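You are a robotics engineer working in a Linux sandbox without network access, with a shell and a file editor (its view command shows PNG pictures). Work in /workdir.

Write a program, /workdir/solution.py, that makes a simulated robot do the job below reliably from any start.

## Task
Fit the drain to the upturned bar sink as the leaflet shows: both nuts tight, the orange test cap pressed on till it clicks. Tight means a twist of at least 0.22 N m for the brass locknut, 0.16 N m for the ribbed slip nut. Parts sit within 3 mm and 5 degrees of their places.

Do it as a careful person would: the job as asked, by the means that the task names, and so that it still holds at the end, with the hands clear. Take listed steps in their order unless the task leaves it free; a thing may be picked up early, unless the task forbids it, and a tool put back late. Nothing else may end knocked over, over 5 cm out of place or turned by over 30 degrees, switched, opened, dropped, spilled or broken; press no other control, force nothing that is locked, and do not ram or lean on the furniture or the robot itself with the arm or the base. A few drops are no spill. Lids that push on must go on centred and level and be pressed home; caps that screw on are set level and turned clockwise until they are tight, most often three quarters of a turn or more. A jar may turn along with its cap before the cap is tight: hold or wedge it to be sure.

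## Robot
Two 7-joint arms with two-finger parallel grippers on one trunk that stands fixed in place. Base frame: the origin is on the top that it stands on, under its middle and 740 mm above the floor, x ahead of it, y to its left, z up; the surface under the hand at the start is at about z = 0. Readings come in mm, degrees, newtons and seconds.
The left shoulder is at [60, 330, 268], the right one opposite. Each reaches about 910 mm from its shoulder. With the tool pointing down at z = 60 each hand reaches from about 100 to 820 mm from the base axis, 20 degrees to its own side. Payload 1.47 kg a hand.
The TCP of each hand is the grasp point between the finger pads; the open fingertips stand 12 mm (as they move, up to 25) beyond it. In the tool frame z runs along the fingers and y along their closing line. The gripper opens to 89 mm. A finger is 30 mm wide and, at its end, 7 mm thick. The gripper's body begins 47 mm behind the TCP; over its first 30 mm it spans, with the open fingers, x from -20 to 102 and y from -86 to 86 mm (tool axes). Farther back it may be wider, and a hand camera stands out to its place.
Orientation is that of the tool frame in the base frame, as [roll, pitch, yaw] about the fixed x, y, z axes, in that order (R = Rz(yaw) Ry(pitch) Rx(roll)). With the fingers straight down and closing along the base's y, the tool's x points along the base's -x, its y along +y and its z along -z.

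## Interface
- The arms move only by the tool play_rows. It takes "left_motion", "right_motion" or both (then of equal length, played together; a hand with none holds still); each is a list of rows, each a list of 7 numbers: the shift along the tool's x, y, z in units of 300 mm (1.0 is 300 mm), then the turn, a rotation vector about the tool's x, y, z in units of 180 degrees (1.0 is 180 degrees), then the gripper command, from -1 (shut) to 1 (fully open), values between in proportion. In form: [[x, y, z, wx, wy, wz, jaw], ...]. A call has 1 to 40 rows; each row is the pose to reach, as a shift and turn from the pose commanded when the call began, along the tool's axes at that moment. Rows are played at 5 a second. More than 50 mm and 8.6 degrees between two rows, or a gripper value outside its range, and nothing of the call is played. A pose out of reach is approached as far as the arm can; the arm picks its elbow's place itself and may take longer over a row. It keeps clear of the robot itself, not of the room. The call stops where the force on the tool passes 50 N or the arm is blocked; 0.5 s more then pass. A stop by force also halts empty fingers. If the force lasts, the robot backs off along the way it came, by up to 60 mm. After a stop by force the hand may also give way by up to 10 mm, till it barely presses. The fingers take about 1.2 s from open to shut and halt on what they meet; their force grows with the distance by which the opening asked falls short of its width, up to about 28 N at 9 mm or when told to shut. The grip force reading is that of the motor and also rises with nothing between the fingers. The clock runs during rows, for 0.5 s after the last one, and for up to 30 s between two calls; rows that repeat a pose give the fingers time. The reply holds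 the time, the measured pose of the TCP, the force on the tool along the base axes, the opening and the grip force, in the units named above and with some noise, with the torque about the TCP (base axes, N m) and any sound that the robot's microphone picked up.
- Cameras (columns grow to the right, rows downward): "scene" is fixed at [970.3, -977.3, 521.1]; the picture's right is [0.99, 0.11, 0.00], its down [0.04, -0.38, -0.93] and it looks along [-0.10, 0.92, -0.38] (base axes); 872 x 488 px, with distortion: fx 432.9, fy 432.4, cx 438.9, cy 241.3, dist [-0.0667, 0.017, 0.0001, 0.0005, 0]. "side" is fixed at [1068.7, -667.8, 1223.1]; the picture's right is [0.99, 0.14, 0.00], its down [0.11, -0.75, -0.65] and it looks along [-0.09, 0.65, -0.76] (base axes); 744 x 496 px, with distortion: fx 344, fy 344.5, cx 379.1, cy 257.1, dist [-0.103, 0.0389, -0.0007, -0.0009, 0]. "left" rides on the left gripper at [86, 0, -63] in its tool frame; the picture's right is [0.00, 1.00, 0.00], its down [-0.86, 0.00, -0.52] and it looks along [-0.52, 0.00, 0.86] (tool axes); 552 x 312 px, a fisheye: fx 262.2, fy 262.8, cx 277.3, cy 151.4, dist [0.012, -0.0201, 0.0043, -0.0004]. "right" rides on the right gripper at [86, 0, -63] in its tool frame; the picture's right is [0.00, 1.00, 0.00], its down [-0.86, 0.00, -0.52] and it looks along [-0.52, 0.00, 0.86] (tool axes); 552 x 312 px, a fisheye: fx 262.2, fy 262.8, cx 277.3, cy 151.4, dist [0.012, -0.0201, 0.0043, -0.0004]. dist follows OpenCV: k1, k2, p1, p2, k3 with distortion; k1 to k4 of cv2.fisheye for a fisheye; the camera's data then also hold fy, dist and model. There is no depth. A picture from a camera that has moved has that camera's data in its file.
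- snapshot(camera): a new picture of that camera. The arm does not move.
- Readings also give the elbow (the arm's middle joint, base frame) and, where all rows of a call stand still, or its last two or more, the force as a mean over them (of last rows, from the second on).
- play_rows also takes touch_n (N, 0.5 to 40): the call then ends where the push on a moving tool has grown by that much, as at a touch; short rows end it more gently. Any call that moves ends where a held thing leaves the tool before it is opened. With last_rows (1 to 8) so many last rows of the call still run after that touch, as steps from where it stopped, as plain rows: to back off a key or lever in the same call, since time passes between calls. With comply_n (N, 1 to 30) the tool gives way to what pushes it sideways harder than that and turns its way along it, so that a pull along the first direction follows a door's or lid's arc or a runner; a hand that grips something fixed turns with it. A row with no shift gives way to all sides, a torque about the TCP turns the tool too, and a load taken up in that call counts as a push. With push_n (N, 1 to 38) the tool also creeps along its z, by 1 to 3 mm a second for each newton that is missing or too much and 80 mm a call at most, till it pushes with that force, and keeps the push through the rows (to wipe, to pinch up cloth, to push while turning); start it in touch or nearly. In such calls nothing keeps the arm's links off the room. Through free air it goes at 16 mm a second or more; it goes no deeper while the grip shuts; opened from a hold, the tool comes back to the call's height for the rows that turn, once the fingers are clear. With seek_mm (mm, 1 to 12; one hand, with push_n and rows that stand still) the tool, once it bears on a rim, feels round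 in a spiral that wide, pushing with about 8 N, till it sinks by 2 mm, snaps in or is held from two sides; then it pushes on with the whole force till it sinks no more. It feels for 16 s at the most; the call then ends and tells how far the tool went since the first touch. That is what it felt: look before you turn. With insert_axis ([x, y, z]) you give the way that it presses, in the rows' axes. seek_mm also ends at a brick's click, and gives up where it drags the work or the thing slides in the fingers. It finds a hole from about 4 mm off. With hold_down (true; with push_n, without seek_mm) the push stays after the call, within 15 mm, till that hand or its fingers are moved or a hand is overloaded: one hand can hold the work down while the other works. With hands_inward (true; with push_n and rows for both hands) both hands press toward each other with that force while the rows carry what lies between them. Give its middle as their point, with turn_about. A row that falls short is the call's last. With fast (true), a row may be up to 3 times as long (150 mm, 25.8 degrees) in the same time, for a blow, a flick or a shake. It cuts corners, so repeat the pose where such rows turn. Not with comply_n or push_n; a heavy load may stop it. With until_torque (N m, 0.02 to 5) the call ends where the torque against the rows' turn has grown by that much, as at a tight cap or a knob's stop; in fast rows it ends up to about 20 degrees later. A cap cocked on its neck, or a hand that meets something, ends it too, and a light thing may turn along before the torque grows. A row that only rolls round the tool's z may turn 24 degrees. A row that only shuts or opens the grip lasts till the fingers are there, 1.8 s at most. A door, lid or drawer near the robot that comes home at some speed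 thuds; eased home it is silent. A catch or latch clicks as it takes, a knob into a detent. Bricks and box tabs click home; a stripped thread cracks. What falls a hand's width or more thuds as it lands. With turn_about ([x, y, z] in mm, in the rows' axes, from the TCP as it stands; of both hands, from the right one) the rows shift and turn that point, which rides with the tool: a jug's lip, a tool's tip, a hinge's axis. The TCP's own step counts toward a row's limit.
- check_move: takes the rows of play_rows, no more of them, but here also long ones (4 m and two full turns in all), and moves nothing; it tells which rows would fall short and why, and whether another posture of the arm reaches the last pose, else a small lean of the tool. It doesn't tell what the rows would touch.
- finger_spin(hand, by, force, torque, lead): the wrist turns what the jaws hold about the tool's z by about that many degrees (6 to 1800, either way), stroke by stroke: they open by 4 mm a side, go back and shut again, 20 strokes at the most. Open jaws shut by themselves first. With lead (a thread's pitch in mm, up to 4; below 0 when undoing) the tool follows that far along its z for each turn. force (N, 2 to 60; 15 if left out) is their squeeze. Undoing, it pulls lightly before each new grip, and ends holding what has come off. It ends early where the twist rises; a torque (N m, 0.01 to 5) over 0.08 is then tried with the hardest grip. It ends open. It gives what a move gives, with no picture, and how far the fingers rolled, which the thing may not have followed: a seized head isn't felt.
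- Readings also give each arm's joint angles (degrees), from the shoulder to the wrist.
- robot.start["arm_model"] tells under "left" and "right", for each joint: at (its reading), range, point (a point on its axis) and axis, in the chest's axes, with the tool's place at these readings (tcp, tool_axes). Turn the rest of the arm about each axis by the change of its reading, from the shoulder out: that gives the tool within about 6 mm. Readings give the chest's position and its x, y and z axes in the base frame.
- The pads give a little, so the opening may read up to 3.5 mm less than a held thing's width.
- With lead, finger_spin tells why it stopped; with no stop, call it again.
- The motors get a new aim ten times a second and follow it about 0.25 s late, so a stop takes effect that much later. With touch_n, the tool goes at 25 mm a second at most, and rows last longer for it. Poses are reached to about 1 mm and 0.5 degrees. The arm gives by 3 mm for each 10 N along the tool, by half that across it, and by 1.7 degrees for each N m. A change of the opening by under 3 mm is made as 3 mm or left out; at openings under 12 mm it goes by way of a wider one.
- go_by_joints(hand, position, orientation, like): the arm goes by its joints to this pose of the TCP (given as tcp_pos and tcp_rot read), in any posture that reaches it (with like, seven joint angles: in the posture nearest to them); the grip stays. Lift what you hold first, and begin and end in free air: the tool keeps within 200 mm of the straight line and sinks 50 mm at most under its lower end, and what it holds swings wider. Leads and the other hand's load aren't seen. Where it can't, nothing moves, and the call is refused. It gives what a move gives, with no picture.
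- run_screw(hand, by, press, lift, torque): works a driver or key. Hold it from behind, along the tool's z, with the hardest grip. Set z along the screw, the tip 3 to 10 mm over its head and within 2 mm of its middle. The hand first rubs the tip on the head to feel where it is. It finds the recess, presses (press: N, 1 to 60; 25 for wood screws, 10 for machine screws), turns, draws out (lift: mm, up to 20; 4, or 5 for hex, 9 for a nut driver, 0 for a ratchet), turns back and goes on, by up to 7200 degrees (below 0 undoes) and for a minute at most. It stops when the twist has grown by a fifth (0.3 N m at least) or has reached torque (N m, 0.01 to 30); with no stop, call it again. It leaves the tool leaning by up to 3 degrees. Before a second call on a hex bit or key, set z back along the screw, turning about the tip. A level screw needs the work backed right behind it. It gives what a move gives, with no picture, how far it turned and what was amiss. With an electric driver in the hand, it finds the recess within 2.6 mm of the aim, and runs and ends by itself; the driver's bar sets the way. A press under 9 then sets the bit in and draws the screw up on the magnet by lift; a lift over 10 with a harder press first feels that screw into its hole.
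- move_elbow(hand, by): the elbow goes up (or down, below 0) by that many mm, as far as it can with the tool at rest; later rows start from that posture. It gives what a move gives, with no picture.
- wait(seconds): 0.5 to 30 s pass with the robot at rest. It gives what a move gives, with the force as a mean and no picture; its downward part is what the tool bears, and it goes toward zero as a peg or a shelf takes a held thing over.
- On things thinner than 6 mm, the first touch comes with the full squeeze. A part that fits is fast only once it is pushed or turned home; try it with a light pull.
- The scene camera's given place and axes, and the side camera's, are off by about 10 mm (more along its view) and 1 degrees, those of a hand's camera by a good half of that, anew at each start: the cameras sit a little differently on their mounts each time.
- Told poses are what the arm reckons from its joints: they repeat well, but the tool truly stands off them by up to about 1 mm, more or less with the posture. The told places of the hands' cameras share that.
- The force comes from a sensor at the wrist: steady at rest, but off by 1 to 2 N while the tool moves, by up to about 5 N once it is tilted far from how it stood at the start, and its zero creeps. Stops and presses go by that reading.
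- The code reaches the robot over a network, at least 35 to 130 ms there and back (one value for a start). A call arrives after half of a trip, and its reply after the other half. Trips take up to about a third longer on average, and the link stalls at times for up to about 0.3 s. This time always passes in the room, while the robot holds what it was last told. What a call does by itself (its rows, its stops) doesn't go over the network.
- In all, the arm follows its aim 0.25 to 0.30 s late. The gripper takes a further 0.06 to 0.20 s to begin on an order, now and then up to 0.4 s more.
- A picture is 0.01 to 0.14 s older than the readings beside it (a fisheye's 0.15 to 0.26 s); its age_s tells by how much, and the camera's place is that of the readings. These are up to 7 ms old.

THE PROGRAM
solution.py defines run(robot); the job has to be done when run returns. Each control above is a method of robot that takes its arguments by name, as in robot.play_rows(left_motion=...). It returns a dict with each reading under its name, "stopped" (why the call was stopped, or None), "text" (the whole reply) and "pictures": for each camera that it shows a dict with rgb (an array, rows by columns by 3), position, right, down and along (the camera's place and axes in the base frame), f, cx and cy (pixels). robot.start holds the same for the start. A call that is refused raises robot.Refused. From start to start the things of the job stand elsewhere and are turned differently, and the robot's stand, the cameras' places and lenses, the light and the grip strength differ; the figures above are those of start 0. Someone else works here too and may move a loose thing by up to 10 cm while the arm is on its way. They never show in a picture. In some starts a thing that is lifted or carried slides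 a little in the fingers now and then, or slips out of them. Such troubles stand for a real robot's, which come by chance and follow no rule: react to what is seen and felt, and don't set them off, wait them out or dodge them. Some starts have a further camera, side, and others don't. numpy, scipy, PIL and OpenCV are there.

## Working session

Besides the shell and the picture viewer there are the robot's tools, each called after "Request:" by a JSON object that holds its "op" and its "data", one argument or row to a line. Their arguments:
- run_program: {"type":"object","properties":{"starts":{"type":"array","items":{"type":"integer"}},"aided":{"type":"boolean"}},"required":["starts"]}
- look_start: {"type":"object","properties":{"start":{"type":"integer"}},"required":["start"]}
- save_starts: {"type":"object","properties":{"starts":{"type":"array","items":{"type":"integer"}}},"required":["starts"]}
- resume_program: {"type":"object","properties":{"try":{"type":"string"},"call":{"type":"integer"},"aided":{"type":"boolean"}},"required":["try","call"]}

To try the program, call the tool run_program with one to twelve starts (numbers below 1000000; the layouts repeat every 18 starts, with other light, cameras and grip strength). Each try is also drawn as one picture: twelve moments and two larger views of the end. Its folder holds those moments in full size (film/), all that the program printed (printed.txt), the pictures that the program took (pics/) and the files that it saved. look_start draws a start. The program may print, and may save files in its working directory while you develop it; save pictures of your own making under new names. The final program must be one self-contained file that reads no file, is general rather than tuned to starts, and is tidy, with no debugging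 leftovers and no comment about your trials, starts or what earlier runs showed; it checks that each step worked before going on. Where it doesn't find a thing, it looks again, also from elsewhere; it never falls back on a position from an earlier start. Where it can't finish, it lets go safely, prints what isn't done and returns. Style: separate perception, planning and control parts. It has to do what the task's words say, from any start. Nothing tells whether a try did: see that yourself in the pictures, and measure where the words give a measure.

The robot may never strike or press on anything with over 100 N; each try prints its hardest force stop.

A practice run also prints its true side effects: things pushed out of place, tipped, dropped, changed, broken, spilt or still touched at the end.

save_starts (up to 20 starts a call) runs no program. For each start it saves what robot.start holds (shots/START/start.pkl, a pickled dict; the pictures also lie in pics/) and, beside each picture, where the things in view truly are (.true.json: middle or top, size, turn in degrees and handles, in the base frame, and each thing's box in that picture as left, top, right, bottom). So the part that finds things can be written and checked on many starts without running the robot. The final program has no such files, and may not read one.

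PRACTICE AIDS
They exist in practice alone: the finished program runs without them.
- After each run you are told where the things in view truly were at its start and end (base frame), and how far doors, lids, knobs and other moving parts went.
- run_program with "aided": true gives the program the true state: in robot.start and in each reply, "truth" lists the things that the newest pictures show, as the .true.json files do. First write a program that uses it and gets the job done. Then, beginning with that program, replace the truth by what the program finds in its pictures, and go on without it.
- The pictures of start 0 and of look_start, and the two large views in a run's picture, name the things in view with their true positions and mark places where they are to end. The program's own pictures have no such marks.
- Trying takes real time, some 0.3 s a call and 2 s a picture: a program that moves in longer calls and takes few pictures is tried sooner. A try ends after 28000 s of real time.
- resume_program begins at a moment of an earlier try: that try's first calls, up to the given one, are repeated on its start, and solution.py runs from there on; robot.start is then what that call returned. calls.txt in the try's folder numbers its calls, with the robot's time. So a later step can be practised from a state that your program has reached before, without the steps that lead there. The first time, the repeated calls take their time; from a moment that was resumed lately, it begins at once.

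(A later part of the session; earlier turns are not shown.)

View /workdir/pics/m.png

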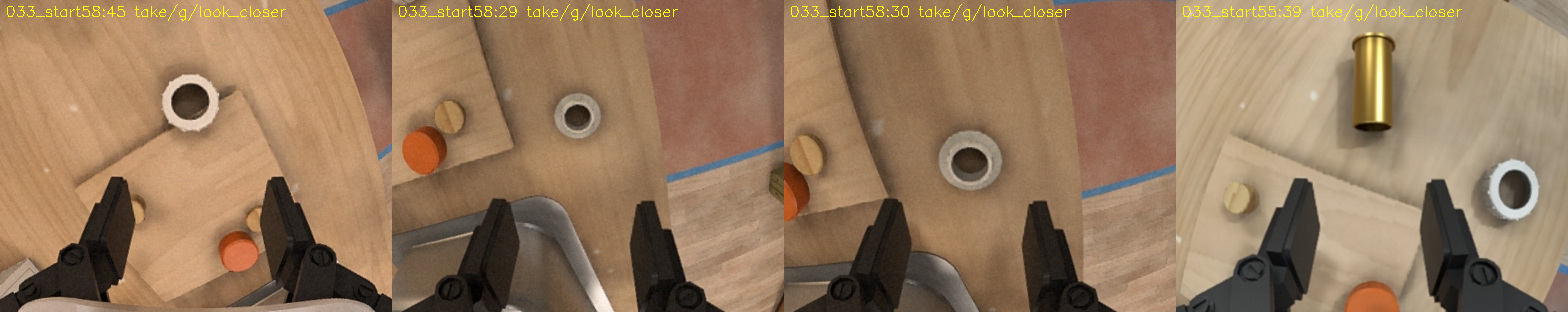

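```bash
cd /workdir && ls && wc -l src/*.py && cat dev/mk.sh && cat src/a_geom.py src/b_parts.py
```

```text
dev
log.txt
pics
runs
shots
solution.py
src
start0
    61 src/a_geom.py
   260 src/b_parts.py
   186 src/c_view.py
    90 src/c_workplace.py
   102 src/c_x_find.py
   109 src/c_y_close.py
   242 src/d_kin.py
   201 src/e_plan.py
   202 src/f_grasp.py
   108 src/g_arm.py
   109 src/h_mover.py
   128 src/i_scout.py
   325 src/j_fitter.py
    95 src/k_job.py
  2218 total
#!/bin/bash
cat src/[a-y]_*.py "$@" > solution.py
import itertools
from contextlib import suppress
from dataclasses import dataclass, field, replace
from functools import cached_property

import cv2
import numpy as np
from scipy import ndimage
from scipy.optimize import least_squares
from scipy.spatial.transform import Rotation

UP = np.array([0.0, 0.0, 1.0])


def vec(*values):
    return np.array(values, float)


def unit(v):
    return v / np.maximum(np.linalg.norm(v, axis=-1, keepdims=True), 1e-12)


def turn(axis, degrees=1.0):
    """Rotation about `axis` by its length times `degrees`."""
    return Rotation.from_rotvec(np.asarray(axis, float) * degrees, degrees=True).as_matrix()


def turn_between(start, end):
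    """Rotation vector in degrees, in the base frame, from one orientation to another."""
    return Rotation.from_matrix(end @ np.swapaxes(start, -1, -2)).as_rotvec(degrees=True)


def heading(degrees):
    return vec(np.cos(np.radians(degrees)), np.sin(np.radians(degrees)), 0.0)


def bearing(v):
    return float(np.degrees(np.arctan2(v[1], v[0])))


def wrap(degrees, period=360.0):
    return (degrees + period / 2) % period - period / 2


def pointing_down(yaw):
    """Tool orientation with the fingers straight down and the camera on the side `yaw`."""
    return np.column_stack([heading(yaw), heading(yaw - 90.0), -UP])


def at_height(point, z):
    return vec(point[0], point[1], z)


def gap_xy(a, b):
    return float(np.hypot(a[0] - b[0], a[1] - b[1]))


def frame_on(axis):
    """Orthonormal frame whose third column is `axis`."""
    side = unit(np.cross(vec(0, 1, 0) if abs(axis[1]) < 0.9 else vec(1, 0, 0), axis))
    return np.column_stack([side, np.cross(axis, side), axis])


class Shape:
    """A solid of revolution. The profile (radius, height) runs anticlockwise; `flats` makes the outside a polygon."""
    CELL = 0.2

    def __init__(self, profile, flats=0):
        self.profile, self.flats = np.array(profile, float), flats
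        self.radius = self.profile[:, 0].max()
        self.low, self.high = self.profile[:, 1].min(), self.profile[:, 1].max()
        along = unit(np.roll(self.profile, -1, axis=0) - self.profile)
        self.normals = np.column_stack([along[:, 1], -along[:, 0]])
        self.section = np.zeros((int((self.high - self.low) / self.CELL) + 3, int(self.radius / self.CELL) + 3), np.uint8)
        cv2.fillPoly(self.section, [np.round((self.profile - (0, self.low)) / self.CELL + (0, 1)).astype(np.int32)], 1)
        self.section = ndimage.binary_erosion(self.section)

    def contains(self, points):
        column = np.hypot(points[..., 0], points[..., 1]) / self.CELL + 0.5
        row = (points[..., 2] - self.low) / self.CELL + 1.5
        rows, columns = self.section.shape
        return self.section[np.clip(row, 0, rows - 1).astype(int), np.minimum(column, columns - 1).astype(int)]

    def hides(self, points, eye):
        """Whether the solid stands between each point and the eye, all in its own frame."""
        ray = unit(eye - points)
        middle = vec(0, 0, (self.low + self.high) / 2)
        reach = np.hypot(self.radius, (self.high - self.low) / 2)
        depths = np.sum((middle - points) * ray, axis=1)[:, None] + np.arange(-reach, reach, 0.9)
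        return np.any(self.contains(points[:, None] + ray[:, None] * depths[..., None]) & (depths > 0.6), axis=1)

    def lowest(self, pose):
        return pose.centre[2] + np.min(self.profile[:, 1] * pose.axis[2] - self.profile[:, 0] * np.hypot(*pose.axis[:2]))

    def bounds(self, pose):
        half = vec(self.radius, self.radius, (self.high - self.low) / 2)
        return Block(pose.place(vec(0, 0, (self.high + self.low) / 2)), half, pose.axes, cylinder=True)

    def ring(self, radius, height, angles):
        """Points round the axis and the level directions that the surface faces there."""
        facing = angles
        if self.flats and radius == self.radius:
            pitch = 2 * np.pi / self.flats
            facing = (np.floor(angles / pitch) + 0.5) * pitch
            radius = radius / np.cos(angles - facing)
        points = np.column_stack([radius * np.cos(angles), radius * np.sin(angles), np.full(len(angles), height)])
        return points, np.column_stack([np.cos(facing), np.sin(facing), np.zeros(len(angles))])

    def edges(self, eye):
        """Edges seen from the eye: points, tangents, and the outward direction where they end the silhouette."""
        found = []
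        angles = np.radians(np.arange(3.75, 360, 7.5))
        for i, (radius, height) in enumerate(self.profile):
            if radius > 0:
                points, out = self.ring(radius, height, angles)
                before, after = (out * n[0] + UP * n[1] for n in self.normals[[i - 1, i]])
                seen = [np.sum((eye - points) * n, axis=1) > 0 for n in (before, after)]
                outward = (before + after) * (seen[0] != seen[1])[:, None]
                found.append([a[seen[0] | seen[1]] for a in (points, np.cross(UP, out), outward)])
            next_radius, next_height = self.profile[(i + 1) % len(self.profile)]
            distance = np.hypot(eye[0], eye[1])
            if not self.flats and radius == next_radius and next_height - height > 4 and distance > 1.2 * radius:
                grazing = np.arctan2(eye[1], eye[0]) + np.arccos(radius / distance) * vec(-1, 1)
                for level in np.arange(height + 1.5, next_height - 1, 2.0):
                    points, out = self.ring(radius, level, grazing)
                    found.append([points, np.tile(UP, (2, 1)), out])
        points, tangents, outward = (np.vstack(column) for column in zip(*found))
        seen = ~self.hides(points, eye)
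        return points[seen], tangents[seen], outward[seen]

    def surface(self, eye):
        """Points spread over the outer faces that the eye sees."""
        found = []
        angles = np.radians(np.arange(7.5, 360, 15))
        for a, b, normal in zip(self.profile, np.roll(self.profile, -1, axis=0), self.normals):
            count = int(np.linalg.norm(b - a) / 8) + 1
            if normal[0] > -0.5 and np.linalg.norm(b - a) > 1.9:
                for t in (np.arange(count) + 0.5) / count:
                    points, out = self.ring(*(a + (b - a) * t), angles)
                    found.append(points[np.sum(unit(eye - points) * (out * normal[0] + UP * normal[1]), axis=1) > 0.3])
        points = np.vstack(found)
        return points[~self.hides(points, eye)]


@dataclass
class Pose:
    """Where a part is: its middle, and its axes as columns (the third points up once it is fitted)."""
    centre: np.ndarray
    axes: np.ndarray = field(default_factory=lambda: np.eye(3))

    @property
    def axis(self):
        return self.axes[:, 2]

    @property
    def tilt(self):
        return float(np.degrees(np.arccos(np.clip(self.axis[2], -1, 1))))

    def place(self, points):
        return points @ self.axes.T + self.centre

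    def local(self, points):
        return (points - self.centre) @ self.axes

    def nudged(self, change, axes=np.eye(3)):
        """Shifted by the first three numbers and turned by the last three (degrees), both along the given axes."""
        return Pose(self.centre + axes @ change[:3], turn(axes @ change[3:6]) @ self.axes)

    def raised(self, height):
        return Pose(self.centre + height * UP, self.axes)

    def drawn_back(self, distance):
        return Pose(self.centre - distance * self.axis, self.axes)

    def reversed(self):
        """Turned end for end about the upright."""
        return Pose(self.centre, turn(UP, 180) @ self.axes)

    def tilted_to(self, tilt):
        return Pose(self.centre, turn(heading(bearing(self.axis) + 90), tilt - self.tilt) @ self.axes)

    def within(self, frame):
        return Pose(frame.local(self.centre), frame.axes.T @ self.axes)

    def carried_by(self, frame):
        return Pose(frame.place(self.centre), frame.axes @ self.axes)


class Assembly:
    """Shapes that move as one, each with its pose in the assembly's frame."""

    def __init__(self, members):
        self.members = members

    def edges(self, eye):
        found = []
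        for shape, pose in self.members:
            points, tangents, outward = shape.edges(pose.local(eye))
            points = pose.place(points)
            hidden = [other.hides(at.local(points), at.local(eye)) for other, at in self.members if other is not shape]
            seen = ~np.any([np.zeros(len(points)), *hidden], axis=0)
            found.append((points[seen], tangents[seen] @ pose.axes.T, outward[seen] @ pose.axes.T))
        return tuple(np.vstack(column) for column in zip(*found))


@dataclass
class Block:
    """An obstacle: a box, or an upright cylinder in that box, whose faces are pushed out by `radius`."""
    centre: np.ndarray
    half: np.ndarray
    axes: np.ndarray = field(default_factory=lambda: np.eye(3))
    radius: float = 0.0
    cylinder: bool = False

    @staticmethod
    def capsule(a, b, radius):
        a, b = np.asarray(a, float), np.asarray(b, float)
        return Block((a + b) / 2, vec(0, 0, np.linalg.norm(b - a) / 2), frame_on(unit(b - a)), radius)

    def distance(self, points):
        local = np.abs((points - self.centre) @ self.axes)
        if self.cylinder:
            local[..., :2] = np.linalg.norm(local[..., :2], axis=-1, keepdims=True) * vec(1, 0)
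        d = local - self.half
        return np.linalg.norm(np.maximum(d, 0.0), axis=-1) + np.minimum(d.max(axis=-1), 0.0) - self.radius

    def hides(self, points, eye):
        """Whether the line from the eye to each point passes through the block's bounding box."""
        start, rays, half = (eye - self.centre) @ self.axes, (points - eye) @ self.axes + 1e-9, self.half + self.radius
        near, far = (-np.sign(rays) * half - start) / rays, (np.sign(rays) * half - start) / rays
        return np.maximum(near.max(axis=-1), 0.0) < np.minimum(far.min(axis=-1), 1.0)


class Sheet:
    """A flat convex polygon, its corners anticlockwise from above, with points spread along its border."""

    def __init__(self, corners, spacing):
        corners = np.array(corners, float)
        sides = list(zip(corners, np.roll(corners, -1, axis=0)))
        shares = [(np.arange(n) + 0.5) / n for n in (int(np.linalg.norm(b - a) / spacing) + 1 for a, b in sides)]
        self.points = np.vstack([a + (b - a) * t[:, None] for (a, b), t in zip(sides, shares)])
        self.tangents = np.vstack([np.tile(unit(b - a), (len(t), 1)) for (a, b), t in zip(sides, shares)])
        self.outward = np.cross(self.tangents, unit(np.cross(corners[1] - corners[0], corners[2] - corners[1])))

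    def edges(self, eye):
        return self.points, self.tangents, self.outward


def fingertip(opening):
    """How far the fingertips stand beyond the TCP: they swing on 55 mm links."""
    return np.sqrt(55.0 ** 2 - (opening / 2 - 9.0) ** 2) - 30.0


def finger_balls(opening):
    """Centres (tool frame) and radii of spheres that fill the fingers and their links."""
    tip, balls = fingertip(opening), []
    for side, x in itertools.product((-1, 1), (-11, -4, 4, 11)):
        balls += [(x, side * (opening / 2 + r), tip - back, r) for back, r in ((3.5, 3.5), (9, 4), (15, 4.5), (22, 5), (30, 6), (40, 7))]
        balls += [(x / 2, side * (opening / 2 + out), tip - back, 12) for out, back in ((14, 50), (20, 64))]
    balls = np.array(balls)
    return balls[:, :3], balls[:, 3]


def ring_shape(inner, outer, height, flats=0):
    return Shape([(inner, -height / 2), (outer, -height / 2), (outer, height / 2), (inner, height / 2)], flats)


@dataclass(eq=False)
class Part:
    name: str
    shape: Shape
    colour: str
    width: float          # across the fingers
    overlap: tuple        # how far the fingertips reach past the band: wanted, and at least
    release: tuple        # heights of its middle between which it may be let go on the spigot
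    rest: float           # height of its middle once it has been let go there
    seat: float           # height of its middle once it is fitted
    band: float = 0.0     # where the pads hold it, above its middle
    offset: float = 0.0   # of the fingers from its axis, where it is taken by its wall
    flat: tuple = (0, 180)  # tilts at which it lies on a flat top


@dataclass
class Thread:
    """How a nut is screwed down."""
    twist: float    # N m that it is tightened to; well over what the job asks, since the reading is noisy
    enough: float   # N m that will do where the fingers slip or the sink turns along before that
    lean: float     # of the tool, to keep the palm off what stands above the nut
    overlap: float  # how far the fingertips reach past the nut's middle
    strokes: tuple  # degrees that one stroke may turn, the best first
    pace: float     # degrees a row
    pitch: float = 2.15


LEAFLET_HALF, LEAFLET_HEIGHT, LEAFLET_BACK, LEAFLET_FRONT = 210.0, 265.0, -53.0, 96.0
LEAFLET = Sheet([(LEAFLET_FRONT, -LEAFLET_HALF, 0), (LEAFLET_FRONT, LEAFLET_HALF, 0),
                 (LEAFLET_BACK, LEAFLET_HALF, LEAFLET_HEIGHT), (LEAFLET_BACK, -LEAFLET_HALF, LEAFLET_HEIGHT)], 14)
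BENCH_DEPTH, BENCH_WIDTH = 795.0, 1215.0
BENCH = Sheet([(0, 0, 0), (-BENCH_DEPTH, 0, 0), (-BENCH_DEPTH, -BENCH_WIDTH, 0), (0, -BENCH_WIDTH, 0)], 30)
SINK_RIM = Sheet([(135, -120, 2), (135, 120, 2), (120, 135, 2), (-120, 135, 2), (-135, 120, 2), (-135, -120, 2),
                  (-120, -135, 2), (120, -135, 2)], 22)
SPIGOT = Shape([(15.15, -43.7), (22.9, -40), (22.9, -24.3), (19.2, -20.3), (19.2, -11.9), (19.65, -11.9), (19.65, 0), (15.15, 0)])
SPIGOT_TOP, BOWL_TOP, BOWL_HALF, RIM_HALF = 140.0, 100.0, 115.0, 135.0
GASKET = Part("rubber gasket", ring_shape(23.6, 29.8, 4), "black", 11, (1.4, 0.3), (139, 150), 102, 102, offset=24.2)
FRICTION_RING = Part("friction ring", ring_shape(23.5, 29.8, 2), "red", 60, (4.0, 0.5), (107, 122), 105, 105)
LOCKNUT = Part("locknut", ring_shape(23.05, 28.5, 10.8, flats=8), "brass", 57, (4.5, 0.0), (117, 124), 120.5, 111.5)
WASHER = Part("tailpiece washer", Shape([
    (10.8, -6.25), (13.7, -6.25), (13.7, -1.2), (19, -1.2), (19, 1.2), (13.7, 1.2), (13.7, 4.6), (12.3, 6.25), (10.8, 6.25)]),
    "white", 38, (3.5, 0.5), (139, 144), 141.25, 141.25)
TAILPIECE = Part("tailpiece", Shape([(14.5, -37.5), (18.9, -37.5), (18.9, -36.5), (15.75, -36.5), (15.75, 37.5), (14.5, 37.5)]),
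                 "brass", 32, (14.0, -2.0), (177.5, 182.5), 180, 180, band=20, flat=(0, 92.4, 180))
SLIP_NUT = Part("slip nut", Shape([(22.2, -9.1), (23.7, -9.1), (23.7, 8.5), (16.45, 8.5), (16.45, 5.6), (22.2, 5.6)]),
                "white", 50, (5.5, -1.0), (150, 200), 149, 140)
CAP = Part("test cap", Shape([(16.5, -9.7), (19.75, -9.7), (19.75, 8.3), (18, 10.3), (0, 10.3), (0, 7.5), (16.5, 7.5)]),
           "orange", 39, (6.0, -2.0), (210, 217), 213, 212)
PARTS = [GASKET, FRICTION_RING, LOCKNUT, WASHER, TAILPIECE, SLIP_NUT, CAP]
THREADS = {LOCKNUT: Thread(0.42, 0.3, 0, 3.0, (270, 180, 90), 18), SLIP_NUT: Thread(0.34, 0.25, -38, 8.0, (120, 90, 60), 6)}
RINGS, RAIL_TOP, BOARD_TOP = PARTS[:3], 21.0, 9.0
LEVELS = (0.0, BOARD_TOP, RAIL_TOP, BOWL_TOP)
BOARD_HALF, PEGS, PEG_HALF = vec(85, 95, BOARD_TOP), (vec(-40, -48, 0), vec(40, 48, 0)), vec(15, 15, 29)
BOARD = Sheet([BOARD_HALF * (x, y, 1) for x, y in ((1, -1), (1, 1), (-1, 1), (-1, -1))], 10)
```

```bash
cd /workdir && cat src/j_fitter.py
```

```text
@dataclass
class Grasp:
    part: Part
    arm: Arm
    held: Pose    # the part in the tool frame
    origin: Pose  # the tool when it took the part
    width: float


class Fitter:
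    """The handwork: taking, placing, screwing down and pressing on."""
    CIRCLES = [[radius * heading(angle + turned) for angle in (0, 180, 60, 240, 120, 300)]
               for radius, turned in ((1.25, 0), (2.15, 30), (2.6, 0))]
    PROBES = [[np.zeros(3)], [np.zeros(3), *CIRCLES[0]], *CIRCLES[1:]]  # the held part is looked at again after each group
    SNUG, MOST_TURNS, HARDEST_PRESS = 0.15, 6.0, 44.0

    def __init__(self, mover, scout):
        self.mover, self.scout, self.cell = mover, scout, mover.cell
        self.grasp = None
        self.failed_grasps, self.placeable, self.last_seen = [], {}, {}
        self.tamp_angles = itertools.cycle((0, 0, 90, 45))

    def take(self, part, for_spigot=True):
        """Pick a part up, as a rule in such a way that it can go on the spigot."""
        cell, views = self.cell, []

        def suits(arm, option):
            return not for_spigot or self.can_place(arm, part, cell.loose[part].within(option.poses[-1]))

        self.last_seen[part] = cell.loose[part].centre
        across = bearing(cell.bench.axes[:, 0]) if self.on_rails(part) else None
        arm = self.go_to_part(part, across, suits)
        for _ in range(6):
            self.scout.look_closer(arm, part, views)
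            across = rail_bearing(views[0], cell.loose[part]) - 90 if self.on_rails(part) else None
            option = self.nearby_grasp(arm, part, across, suits)
            if option is None:
                arm, views = self.go_to_part(part, across, suits), []
                continue
            was_near = np.linalg.norm(option.poses[1].centre - arm.tool.centre) < 8
            arm.settle(option.poses[1])
            if was_near:
                return self.close_on(arm, part, option)
        raise Setback(f"the {part.name} is not seen in the same place twice")

    def on_rails(self, part):
        """Whether the part lies on the rails and the fingers have to go down beside them."""
        return part in RINGS and not part.offset and abs(part.shape.lowest(self.cell.loose[part]) - RAIL_TOP) < 5

    def can_place(self, arm, part, held):
        """Whether the arm could bring the part to the spigot, held like that."""
        key = arm.name, part, round(bearing(held.axis[[0, 2]]) / 6)
        if key not in self.placeable:
            self.placeable[key] = self.mover.planner.least_cost(place_options(self.cell, part, held), [arm]) < np.inf
        return self.placeable[key]

    def go_to_part(self, part, across, suits):
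        if self.cell.loose[part].tilt > (120 if part is TAILPIECE else 60):
            raise Setback(f"the {part.name} lies the wrong way up")
        arm = self.mover.start(grasp_options(self.cell, part, across, self.failed_grasps), self.mover.arms, accept=suits).arm
        arm.grip(part.width + PRE_OPEN)
        return arm

    def nearby_grasp(self, arm, part, across, suits):
        """The best grasp that a short straight move leads to, or None."""
        options, tool = grasp_options(self.cell, part, across, self.failed_grasps), arm.tool
        turns = [np.linalg.norm(turn_between(tool.axes, option.poses[1].axes)) for option in options]
        near = [(option.cost + 0.8 * angle, option) for option, angle in zip(options, turns)
                if angle < 35 and np.linalg.norm(np.cross(option.poses[1].centre - tool.centre, tool.axis)) < 45]
        for _, option in sorted(near, key=lambda pair: pair[0]):
            if self.mover.is_clear(arm, option.poses[1:]) and suits(arm, option):
                return option
        return None

    def close_on(self, arm, part, option):
        """Go down round the part, grip it, lift it and see that it has come along."""
        pose, above, goal = self.cell.loose[part], arm.aim, option.poses[2]
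        self.failed_grasps.append(goal)
        if arm.feel(goal.within(option.poses[1]).carried_by(above), step=3.0, force=4.0):
            arm.move(arm.aim.drawn_back(0.5))
            if (goal.centre - arm.tool.centre) @ goal.axis > option.scope + 1.0:
                arm.move(above)
                raise Setback(f"a finger met something beside the {part.name}")
        held = pose.within(arm.tool)
        arm.grip(0.0)
        if abs(arm.opening - part.width) > 3.5:
            arm.grip(part.width + PRE_OPEN)
            arm.move(above)
            raise Setback(f"the fingers did not close on the {part.name}")
        self.failed_grasps.pop()
        self.grasp = Grasp(part, arm, Pose(vec(held.centre[0], -part.offset, held.centre[2]), held.axes), arm.tool, arm.opening)
        del self.cell.loose[part]
        on_stack = gap_xy(pose.centre, self.cell.sink.centre) < 12
        arm.move(arm.aim.raised(max(25, on_stack * (self.cell.stack_top() + 10 - part.shape.lowest(pose)))), step=8.0)
        arm.move(arm.aim.drawn_back(50))
        self.check_held(self.mover.look(arm))

    def check_grip(self):
        """Feel that the part is still between the fingers. One that has gone is looked for below the hand first."""
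        grasp = self.grasp
        if grasp and grasp.arm.opening < grasp.width - 6:
            self.grasp, self.last_seen[grasp.part] = None, grasp.arm.tool.centre
            raise Setback(f"the {grasp.part.name} is not in the hand")

    def check_held(self, view):
        """See how the part now sits between the fingers."""
        self.check_grip()
        sighting = sight_held(self.grasp.part, view, self.grasp.held)
        if sighting.score > self.scout.SEATED:
            self.grasp.held = sighting.pose

    def lay_ready(self):
        """Lay the held part down again, so placed and turned that it can be taken for the spigot."""
        grasp = self.grasp

        def is_handy(arm, option):
            cell = replace(self.cell, loose={**self.cell.loose, grasp.part: grasp.held.carried_by(option.poses[-1])})
            options = [option for option in grasp_options(cell, grasp.part) if option.cost < 8]
            return self.mover.planner.least_cost(options, self.mover.arms) < 30

        self.set_down(lay_down_options(self.cell, grasp.part, grasp.held, grasp.origin), is_handy)

    def put_back(self):
        """Set the held part down where it was taken."""
        origin = self.grasp.origin
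        self.set_down([Option(0.0, [origin.raised(25).drawn_back(70), origin.raised(25), origin])])

    def set_down(self, options, accept=None):
        grasp, arm = self.grasp, self.grasp.arm
        above, near, down = self.mover.start(options, [arm], accept=accept).option.poses
        arm.move(near)
        arm.feel(down.raised(-4))
        self.cell.loose[grasp.part] = grasp.held.carried_by(arm.tool)
        self.release(arm)
        arm.move(arm.aim.drawn_back(70))

    def release(self, arm):
        arm.grip(self.grasp.part.width + PRE_OPEN)
        self.grasp = None

    def place(self):
        """Lower the held part onto the stack, let it go there and see how it rests."""
        cell, grasp = self.cell, self.grasp
        part, arm = grasp.part, grasp.arm
        self.mover.start(place_options(cell, part, grasp.held), [arm])
        target, yaw = self.find_target(self.mover.look(arm)), bearing(arm.tool.axes[:, 1]) + 90
        for probes in self.PROBES:
            over, near, down = lowering(cell, part, grasp.held, target, yaw)
            if not self.mover.is_clear(arm, [over, near, down]):
                raise NoWay(f"the {part.name} cannot be lowered as it is held")
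            arm.move(over)
            arm.settle(near)
            if self.lower(arm, down.within(near).carried_by(arm.aim), probes):
                break
            arm.move(over)
            self.check_held(self.mover.look(arm))
        else:
            raise Setback(f"the {part.name} did not go on")
        cell.fitted[part] = grasp.held.carried_by(arm.tool)
        self.last_seen[part] = cell.sink.centre
        self.release(arm)
        back = max(cell.stack_top() + 75 - arm.aim.centre[2], 40)
        self.mover.move_clear(arm, [arm.aim.drawn_back(back), arm.aim.raised(back)])
        self.scout.check_on_stack(self.mover.look(arm), part, part.rest)

    def find_target(self, view):
        """The middle of the stack's top, from a view past the held part."""
        cell, grasp = self.cell, self.grasp
        self.check_held(view)
        hiding = [(grasp.part.shape, grasp.held.carried_by(view.tool))]
        self.scout.check_stack(view, hiding)
        if TAILPIECE not in cell.fitted:
            return cell.sink.centre
        hiding += [(shape, pose) for shape, pose in cell.stack() if shape is not TAILPIECE.shape]
        tube = fit(TAILPIECE.shape, cell.fitted[TAILPIECE], [view], (1.5, 1.5, 0.1, 1, 1, 0.1), hiding)
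        return tube.place(vec(0, 0, TAILPIECE.shape.high))

    def lower(self, arm, goal, probes):
        """Feel the part down; where it bears on a rim, try again a little to the side."""
        part, held = self.grasp.part, self.grasp.held
        for offset in probes:
            aside = Pose(goal.centre + turn(UP, bearing(goal.axes[:, 1]) + 90) @ offset, goal.axes)
            arm.move(Pose(at_height(aside.centre, arm.aim.centre[2]), goal.axes))
            arm.feel(aside)
            if held.carried_by(arm.tool).centre[2] < part.release[1]:
                return True
            arm.move(arm.aim.raised(3.0))
        return False

    def tamp(self, part):
        """Push a ring that is hung up on the spigot down with the fingertips."""
        plan = self.mover.start(tamp_options(self.cell, part, next(self.tamp_angles)), self.mover.arms)
        arm, (above, near, *stages) = plan.arm, plan.option.poses
        arm.grip(TAMPS[0][0])
        arm.settle(near)
        aim = arm.aim
        for (opening, _), down in zip(TAMPS, stages):
            arm.grip(opening)
            arm.feel(down.within(near).carried_by(aim), step=2.5, force=8.0)
            arm.move(arm.aim.raised(2.0))
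        arm.move(above)
        arm.grip(75.0)
        self.scout.check_on_stack(self.mover.look(arm), part, part.rest)

    def screw_down(self, part):
        """Turn a nut that rests on its thread stroke by stroke until it is tight; whether it is then seen on its seat."""
        thread, nut = THREADS[part], at_height(self.cell.sink.centre, self.cell.fitted[part].centre[2])
        plan = self.mover.start(wrench_options(part, Pose(nut, self.cell.fitted[part].axes)), self.mover.arms)
        arm, (far, near, first), stroke = plan.arm, plan.option.poses[:3], plan.option.scope
        arm.grip(part.width + 11)
        self.scout.check_stack(self.mover.look(arm))
        nut = at_height(self.cell.sink.centre, nut[2])
        wrench = Wrench(arm, part, nut, bearing(first.axes[:, 1]) + 90)
        arm.settle(wrench.pose().drawn_back(55))
        if not wrench.engage():
            arm.move(near)
            raise Setback(f"the fingers did not get round the {part.name}")
        tight = False
        while not tight and wrench.turned < 360 * self.MOST_TURNS:
            wrench.grip()
            tight = wrench.turn_to(stroke, until=self.SNUG) and wrench.tighten(stroke + STROKE_RESERVE)
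            wrench.let_go()
            self.cell.fitted[part] = Pose(wrench.nut, turn(UP, wrench.yaw - wrench.angle + 22.5))
            wrench.go_back()
        arm.move(wrench.pose().drawn_back(55))
        self.scout.check_on_stack(self.mover.look(arm), part, part.seat)
        arm.move(far)
        return tight and self.cell.is_seated(part)

    def press_cap(self, snaps_before):
        """Press the cap home with the shut fingertips, harder and harder until it is heard to snap."""
        top = self.cell.fitted[CAP].place(vec(0, 0, CAP.shape.high))
        plan = self.mover.start(press_options(top), self.mover.arms)
        arm, (high, near, deep) = plan.arm, plan.option.poses
        arm.grip(0.0)
        arm.settle(near)
        idle = arm.force[2]
        arm.feel(near.raised(-12))
        for _ in range(14):
            push = arm.force[2] - idle
            if push > self.HARDEST_PRESS or (self.snaps() > snaps_before and push > 15):
                break
            if arm.play([arm.aim.raised(-2.0)] * 2):
                break
        arm.move(high)
        arm.grip(60.0)
        self.scout.check_on_stack(self.mover.look(arm), CAP, CAP.seat)
        return self.cell.is_seated(CAP) and self.snaps() > snaps_before

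    def free_arms(self):
        return [arm for arm in self.mover.arms if not self.grasp or arm is not self.grasp.arm]

    def snaps(self):
        return sum(arm.snaps for arm in self.mover.arms)


class Wrench:
    """A hand used as a wrench on a nut. `angle` counts clockwise from where a stroke begins."""
    LAST_PACE, CREEP = 6.0, 1.5

    def __init__(self, arm, part, nut, yaw):
        self.arm, self.part, self.thread = arm, part, THREADS[part]
        self.nut, self.yaw, self.angle, self.turned = nut, yaw, 0.0, 0.0
        self.idle = 0.0

    def pose(self, angle=0.0, sunk=0.0):
        return wrench_pose(self.part, self.nut - sunk * UP, self.yaw - angle)

    def engage(self):
        self.arm.feel(self.pose(), step=3.0, force=5.0)
        return np.linalg.norm(self.arm.tool.centre - self.pose().centre) < 4

    def grip(self):
        self.idle = self.arm.twist_about(self.nut)
        self.arm.grip(0.0)
        if abs(self.arm.opening - self.part.width) > 5:
            self.let_go()
            raise Setback(f"the fingers did not close on the {self.part.name}")

    def let_go(self):
        self.arm.grip(self.part.width + 11)

    def sinking(self, degrees):
        return min(self.thread.pitch * degrees / 360, self.nut[2] - self.part.seat)

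    def turn_to(self, end, until):
        """Turn the nut on, following its thread; whether the twist rose by `until` before the end."""
        start = self.angle
        nearly_home = self.nut[2] - self.sinking(end - start) < self.part.seat + 1.5
        angles = np.linspace(start, end, int((end - start) / (self.LAST_PACE if nearly_home else self.thread.pace)) + 2)[1:]
        stopped = self.arm.play([self.pose(angle, self.sinking(angle - start)) for angle in angles], until_torque=until)
        self.advance(wrap(self.yaw - 90 - bearing(self.arm.tool.axes[:, 1]) - (start + end) / 2) + (start + end) / 2 if stopped else end)
        return stopped is not None

    def advance(self, angle):
        self.nut = self.nut - UP * self.sinking(angle - self.angle)
        self.turned, self.angle = self.turned + angle - self.angle, angle

    def twist(self):
        return self.arm.twist_about(self.nut) - self.idle

    def tighten(self, end):
        """Creep on, leaning on the nut so that the sink stays put; whether the twist wanted was reached and kept."""
        firm_steps = 0
        while self.angle < end - self.CREEP:
            self.arm.play([self.pose(self.angle + self.CREEP, 2.5)])
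            self.advance(self.angle + self.CREEP)
            twist = self.twist()
            if twist > self.thread.enough:
                self.arm.rest()
                twist = min(twist, self.twist())
            firm_steps += twist > self.thread.enough
            if twist > self.thread.twist or firm_steps == 4:
                return True
        return False

    def go_back(self):
        """Turn the open hand back to the stroke's start, or to the first of the nut's flats after it."""
        start = self.angle % 45 if self.part.shape.flats else 0.0
        angles = np.linspace(self.angle, start, int((self.angle - start) / (1.25 * self.thread.pace)) + 2)
        if self.arm.play([self.pose(angle) for angle in angles]):
            raise Setback(f"the open hand caught on the {self.part.name}")
        self.angle = start
```

```bash
cd /workdir && cat src/k_job.py src/i_scout.py
```

```text
class Job:
    """The steps in the leaflet's order; a step that does not work out is tried again from what is then seen."""
    MOST_SETBACKS = 11

    def __init__(self, robot):
        readings = dict(robot.start)
        self.cell = Cell()
        self.mover = Mover(self.cell, Arm(robot, readings, "right"), Arm(robot, readings, "left"))
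        self.scout = Scout(self.mover)
        self.fitter = Fitter(self.mover, self.scout)
        self.done = []
        self.snaps_before_cap = 0

    def run(self):
        try:
            self.persist(self.scout.survey)
            self.persist(self.mover.unhook)
            self.persist(self.scout.calibrate_left)
            for part in PARTS:
                self.persist(lambda: self.fit(part), lambda: self.start_afresh(part))
                self.done.append(part)
                print(f"Fitted: {part.name}.")
        except Setback as setback:
            print(f"Stopped: {setback}. Not done: {', '.join(part.name for part in PARTS if part not in self.done)}.")
        self.clear_hands()

    def persist(self, step, start_afresh=None):
        """Try a step until it works out, afresh after every third setback."""
        for setbacks in itertools.count():
            try:
                for arm in self.mover.arms if setbacks else ():
                    self.mover.withdraw(arm)
                if start_afresh and setbacks and setbacks % 3 == 0:
                    start_afresh()
                return step()
            except Setback as setback:
                if setbacks == self.MOST_SETBACKS:
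                    raise
                print(f"Setback: {setback}.")

    def start_afresh(self, part):
        """Empty the hands, put the arms away and forget where the part and the sink were seen."""
        self.clear_hands()
        self.cell.loose.pop(part, None)
        self.scout.sink_lost = True

    def fetch(self, part):
        cell, fitter = self.cell, self.fitter
        if fitter.grasp is None:
            if part not in cell.loose:
                self.scout.search(part, fitter.last_seen.get(part))
            try:
                fitter.take(part)
            except NoWay:
                fitter.take(part, for_spigot=False)
        if not fitter.can_place(fitter.grasp.arm, part, fitter.grasp.held):
            fitter.lay_ready()
            fitter.take(part)

    def fit(self, part):
        cell, fitter = self.cell, self.fitter
        fitter.check_grip()
        if self.scout.sink_lost:
            self.scout.find_sink_again(fitter.free_arms())
        if part not in cell.fitted:
            self.fetch(part)
            self.snaps_before_cap = fitter.snaps()
            fitter.place()
        if part in RINGS and not cell.rests_well(part):
            fitter.tamp(part)
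        if not cell.rests_well(part):
            if part not in RINGS:
                cell.loose[part] = cell.fitted.pop(part)
            raise Setback(f"the {part.name} is hung up")
        if part in THREADS and not fitter.screw_down(part):
            raise Setback(f"the {part.name} is not tight on its seat")
        if part is CAP and not fitter.press_cap(self.snaps_before_cap):
            raise Setback("the cap did not snap on")

    def clear_hands(self):
        try:
            if self.fitter.grasp:
                self.fitter.put_back()
            for arm in self.mover.arms:
                self.mover.withdraw(arm)
                if self.cell.unhooked:
                    self.mover.park(arm)
        except Setback as setback:
            print(f"The hands could not be put away: {setback}.")


def run(robot):
    Job(robot).run()


class Scout:
    """Takes the hand cameras to where they see things, and keeps the cell up to date."""
    OVERVIEWS = (((400, 0, 0), 90), ((480, -20, 0), 0), ((480, -150, 0), 45), ((480, 100, 0), 30))
    SPIGOT_VIEWS = ((300, 0, 24), (190, -70, 0), (190, 20, 0), (190, 110, 12))
    SEARCH_SPOTS = ((0, 330), (0, -300), (-130, 430), (130, 430), (130, 200), (-130, 220), (130, -200), (-130, -200), (130, 0), (-130, 0))
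    SEEN, STACK_SEEN, SEATED, BOARD_SEEN, SINK_SEEN, LEAFLET_SEEN = 1.0, 0.3, 1.0, 0.5, 0.3, 0.25

    def __init__(self, mover):
        self.mover, self.cell = mover, mover.cell
        self.sink_lost = False

    def view_of(self, arms, target, distance, yaw, lean, freedom=30):
        arm = self.mover.start(view_options(target, distance, yaw, lean, freedom), arms).arm
        arm.grip(0.0)
        return self.mover.look(arm)

    def survey(self):
        """Find sink, leaflet, bench and parts with the right hand, which is free from the start."""
        cell, right, views = self.cell, self.mover.right, []
        cell.sink = cell.leaflet = cell.bench = None
        for target, yaw in self.OVERVIEWS:
            views.append(self.view_of([right], vec(*target), 640, yaw, 31, 15))
            if len(views) > 1:
                (sink, sink_score), (leaflet, leaflet_score) = find_sink(views, vec(450, 0, 0)), find_leaflet(views)
                if sink_score > self.SINK_SEEN and leaflet_score > self.LEAFLET_SEEN:
                    break
        else:
            raise Setback("the sink and the leaflet were not both found")
        cell.sink, cell.leaflet = sink, leaflet
        close = self.calibrate(right, views)
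        cell.leaflet = fit(LEAFLET, find_leaflet(views)[0], views + close, LEVEL_SLACK)
        cell.bench = find_bench(views + close, cell.leaflet)[0]
        self.spot_board(views + close[:1], cell.sink.centre + cell.bench.axes @ vec(0, 330, 0))
        self.spot_parts(views[-1])
        self.spot_parts(close[0])

    def calibrate(self, arm, earlier=()):
        """Find how the camera sits on its hand from views of the bare spigot; returns those views."""
        side, views = -np.sign(arm.kin.shoulder[1]), []
        for distance, yaw, lean in self.SPIGOT_VIEWS:
            views.append(self.view_of([arm], self.cell.sink.centre, distance, side * yaw, lean, 60))
        mount, sink = calibrate([*earlier, *views], self.cell.sink)
        if np.median([Outline(SPIGOT, sink, view).agreement() for view in views]) < self.STACK_SEEN:
            raise Setback("the spigot was not found")
        arm.mount, arm.wood, self.cell.sink = mount, views[0].wood, sink
        return views

    def calibrate_left(self):
        self.spot_parts(self.calibrate(self.mover.left)[0])

    def find_sink_again(self, arms):
        cell = self.cell
        views = [self.view_of(arms, at_height(cell.sink.centre, 0), 560, yaw, 24, 180) for yaw in (0, 90)]
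        sink, score = find_sink(views, cell.sink.centre)
        if score < self.SINK_SEEN:
            raise Setback("the sink was not found")
        turned = wrap(bearing(sink.axes[:, 0]) - bearing(cell.sink.axes[:, 0]), 90)
        cell.move_sink(Pose(sink.centre, turn(UP, turned) @ cell.sink.axes))
        self.check_stack(self.view_of(arms, cell.sink.centre, 230, 0, 0, 180))

    def spot_board(self, views, middle):
        pose, score = find_board(views, middle)
        if score > self.BOARD_SEEN:
            self.cell.board = pose

    def spot_parts(self, view, any_way=False):
        """Note the parts that the view shows among those whose place is not known; each spot holds one part."""
        cell = self.cell
        wanted = [part for part in PARTS if part not in cell.loose and part not in cell.fitted]
        found = [(sighting, part) for part in wanted for sighting in sight_loose(part, view, cell, any_way)]
        for sighting, part in sorted(found, key=lambda pair: -pair[0].score):
            free = all(gap_xy(sighting.pose.centre, pose.centre) > 30 for pose in cell.loose.values())
            if sighting.score > self.SEEN and free and part not in cell.loose:
                cell.loose[part] = sighting.pose

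    def search(self, part, last_seen):
        """Look for a part where it was last seen, on the spigot, and then all over the bench."""
        cell = self.cell
        spots = [at_height(cell.sink.centre, 0) + cell.bench.axes @ vec(x, y, 0) for x, y in self.SEARCH_SPOTS]
        spots = spots if last_seen is None else [at_height(last_seen, 0)] + sorted(spots, key=lambda spot: gap_xy(spot, last_seen))
        for spot in spots:
            try:
                view = self.view_of(self.mover.arms, spot, 400, 0, 24, 180)
            except Setback:
                continue
            self.spot_board([view], spot)
            self.spot_parts(view)
            if part not in cell.loose:
                self.spot_parts(view, any_way=True)
            if part in cell.loose:
                return
        raise Setback(f"the {part.name} was not found")

    def look_closer(self, arm, part, views):
        """Add a view of a loose part, and correct its pose. Views from before it was moved are dropped."""
        cell, view = self.cell, self.mover.look(arm)
        before = cell.loose.pop(part)
        sighting = sight_again(part, view, before)
        if sighting.score < self.SEEN:
            self.spot_parts(view)
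            raise Setback(f"the {part.name} is no longer where it was")
        views[:] = [*views, view] if gap_xy(sighting.pose.centre, before.centre) < 5 else [view]
        cell.loose[part] = pose = refine(part, sighting.pose, views)
        if any(block.distance(pose.centre) < 60 for block in cell.board_blocks()):
            cell.board = fit(BOARD, cell.board, views, (1, 1, 0.01, 0.01, 0.01, 0.3), [(part.shape, pose)])

    def check_stack(self, view, others=()):
        """Correct the sink's place from a view of the stack."""
        sighting = sight_stack(view, self.cell, others)
        self.sink_lost = sighting.score < self.STACK_SEEN
        if self.sink_lost:
            raise Setback("the sink is no longer where it was")
        self.cell.move_sink(sighting.pose)

    def check_on_stack(self, view, part, height):
        """Note how the part sits on the spigot, where it is expected at that height."""
        cell = self.cell
        cell.centre_on_stack(part, height)
        self.check_stack(view)
        sighting = sight_on_stack(part, view, cell, cell.fitted[part])
        if sighting.score < self.SEATED:
            del cell.fitted[part]
            raise Setback(f"the {part.name} is not seen on the spigot")
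        cell.fitted[part] = sighting.pose
        if cell.rests_well(part) and abs(sighting.pose.centre[2] - height) < 2.8:
            cell.centre_on_stack(part, height)
```

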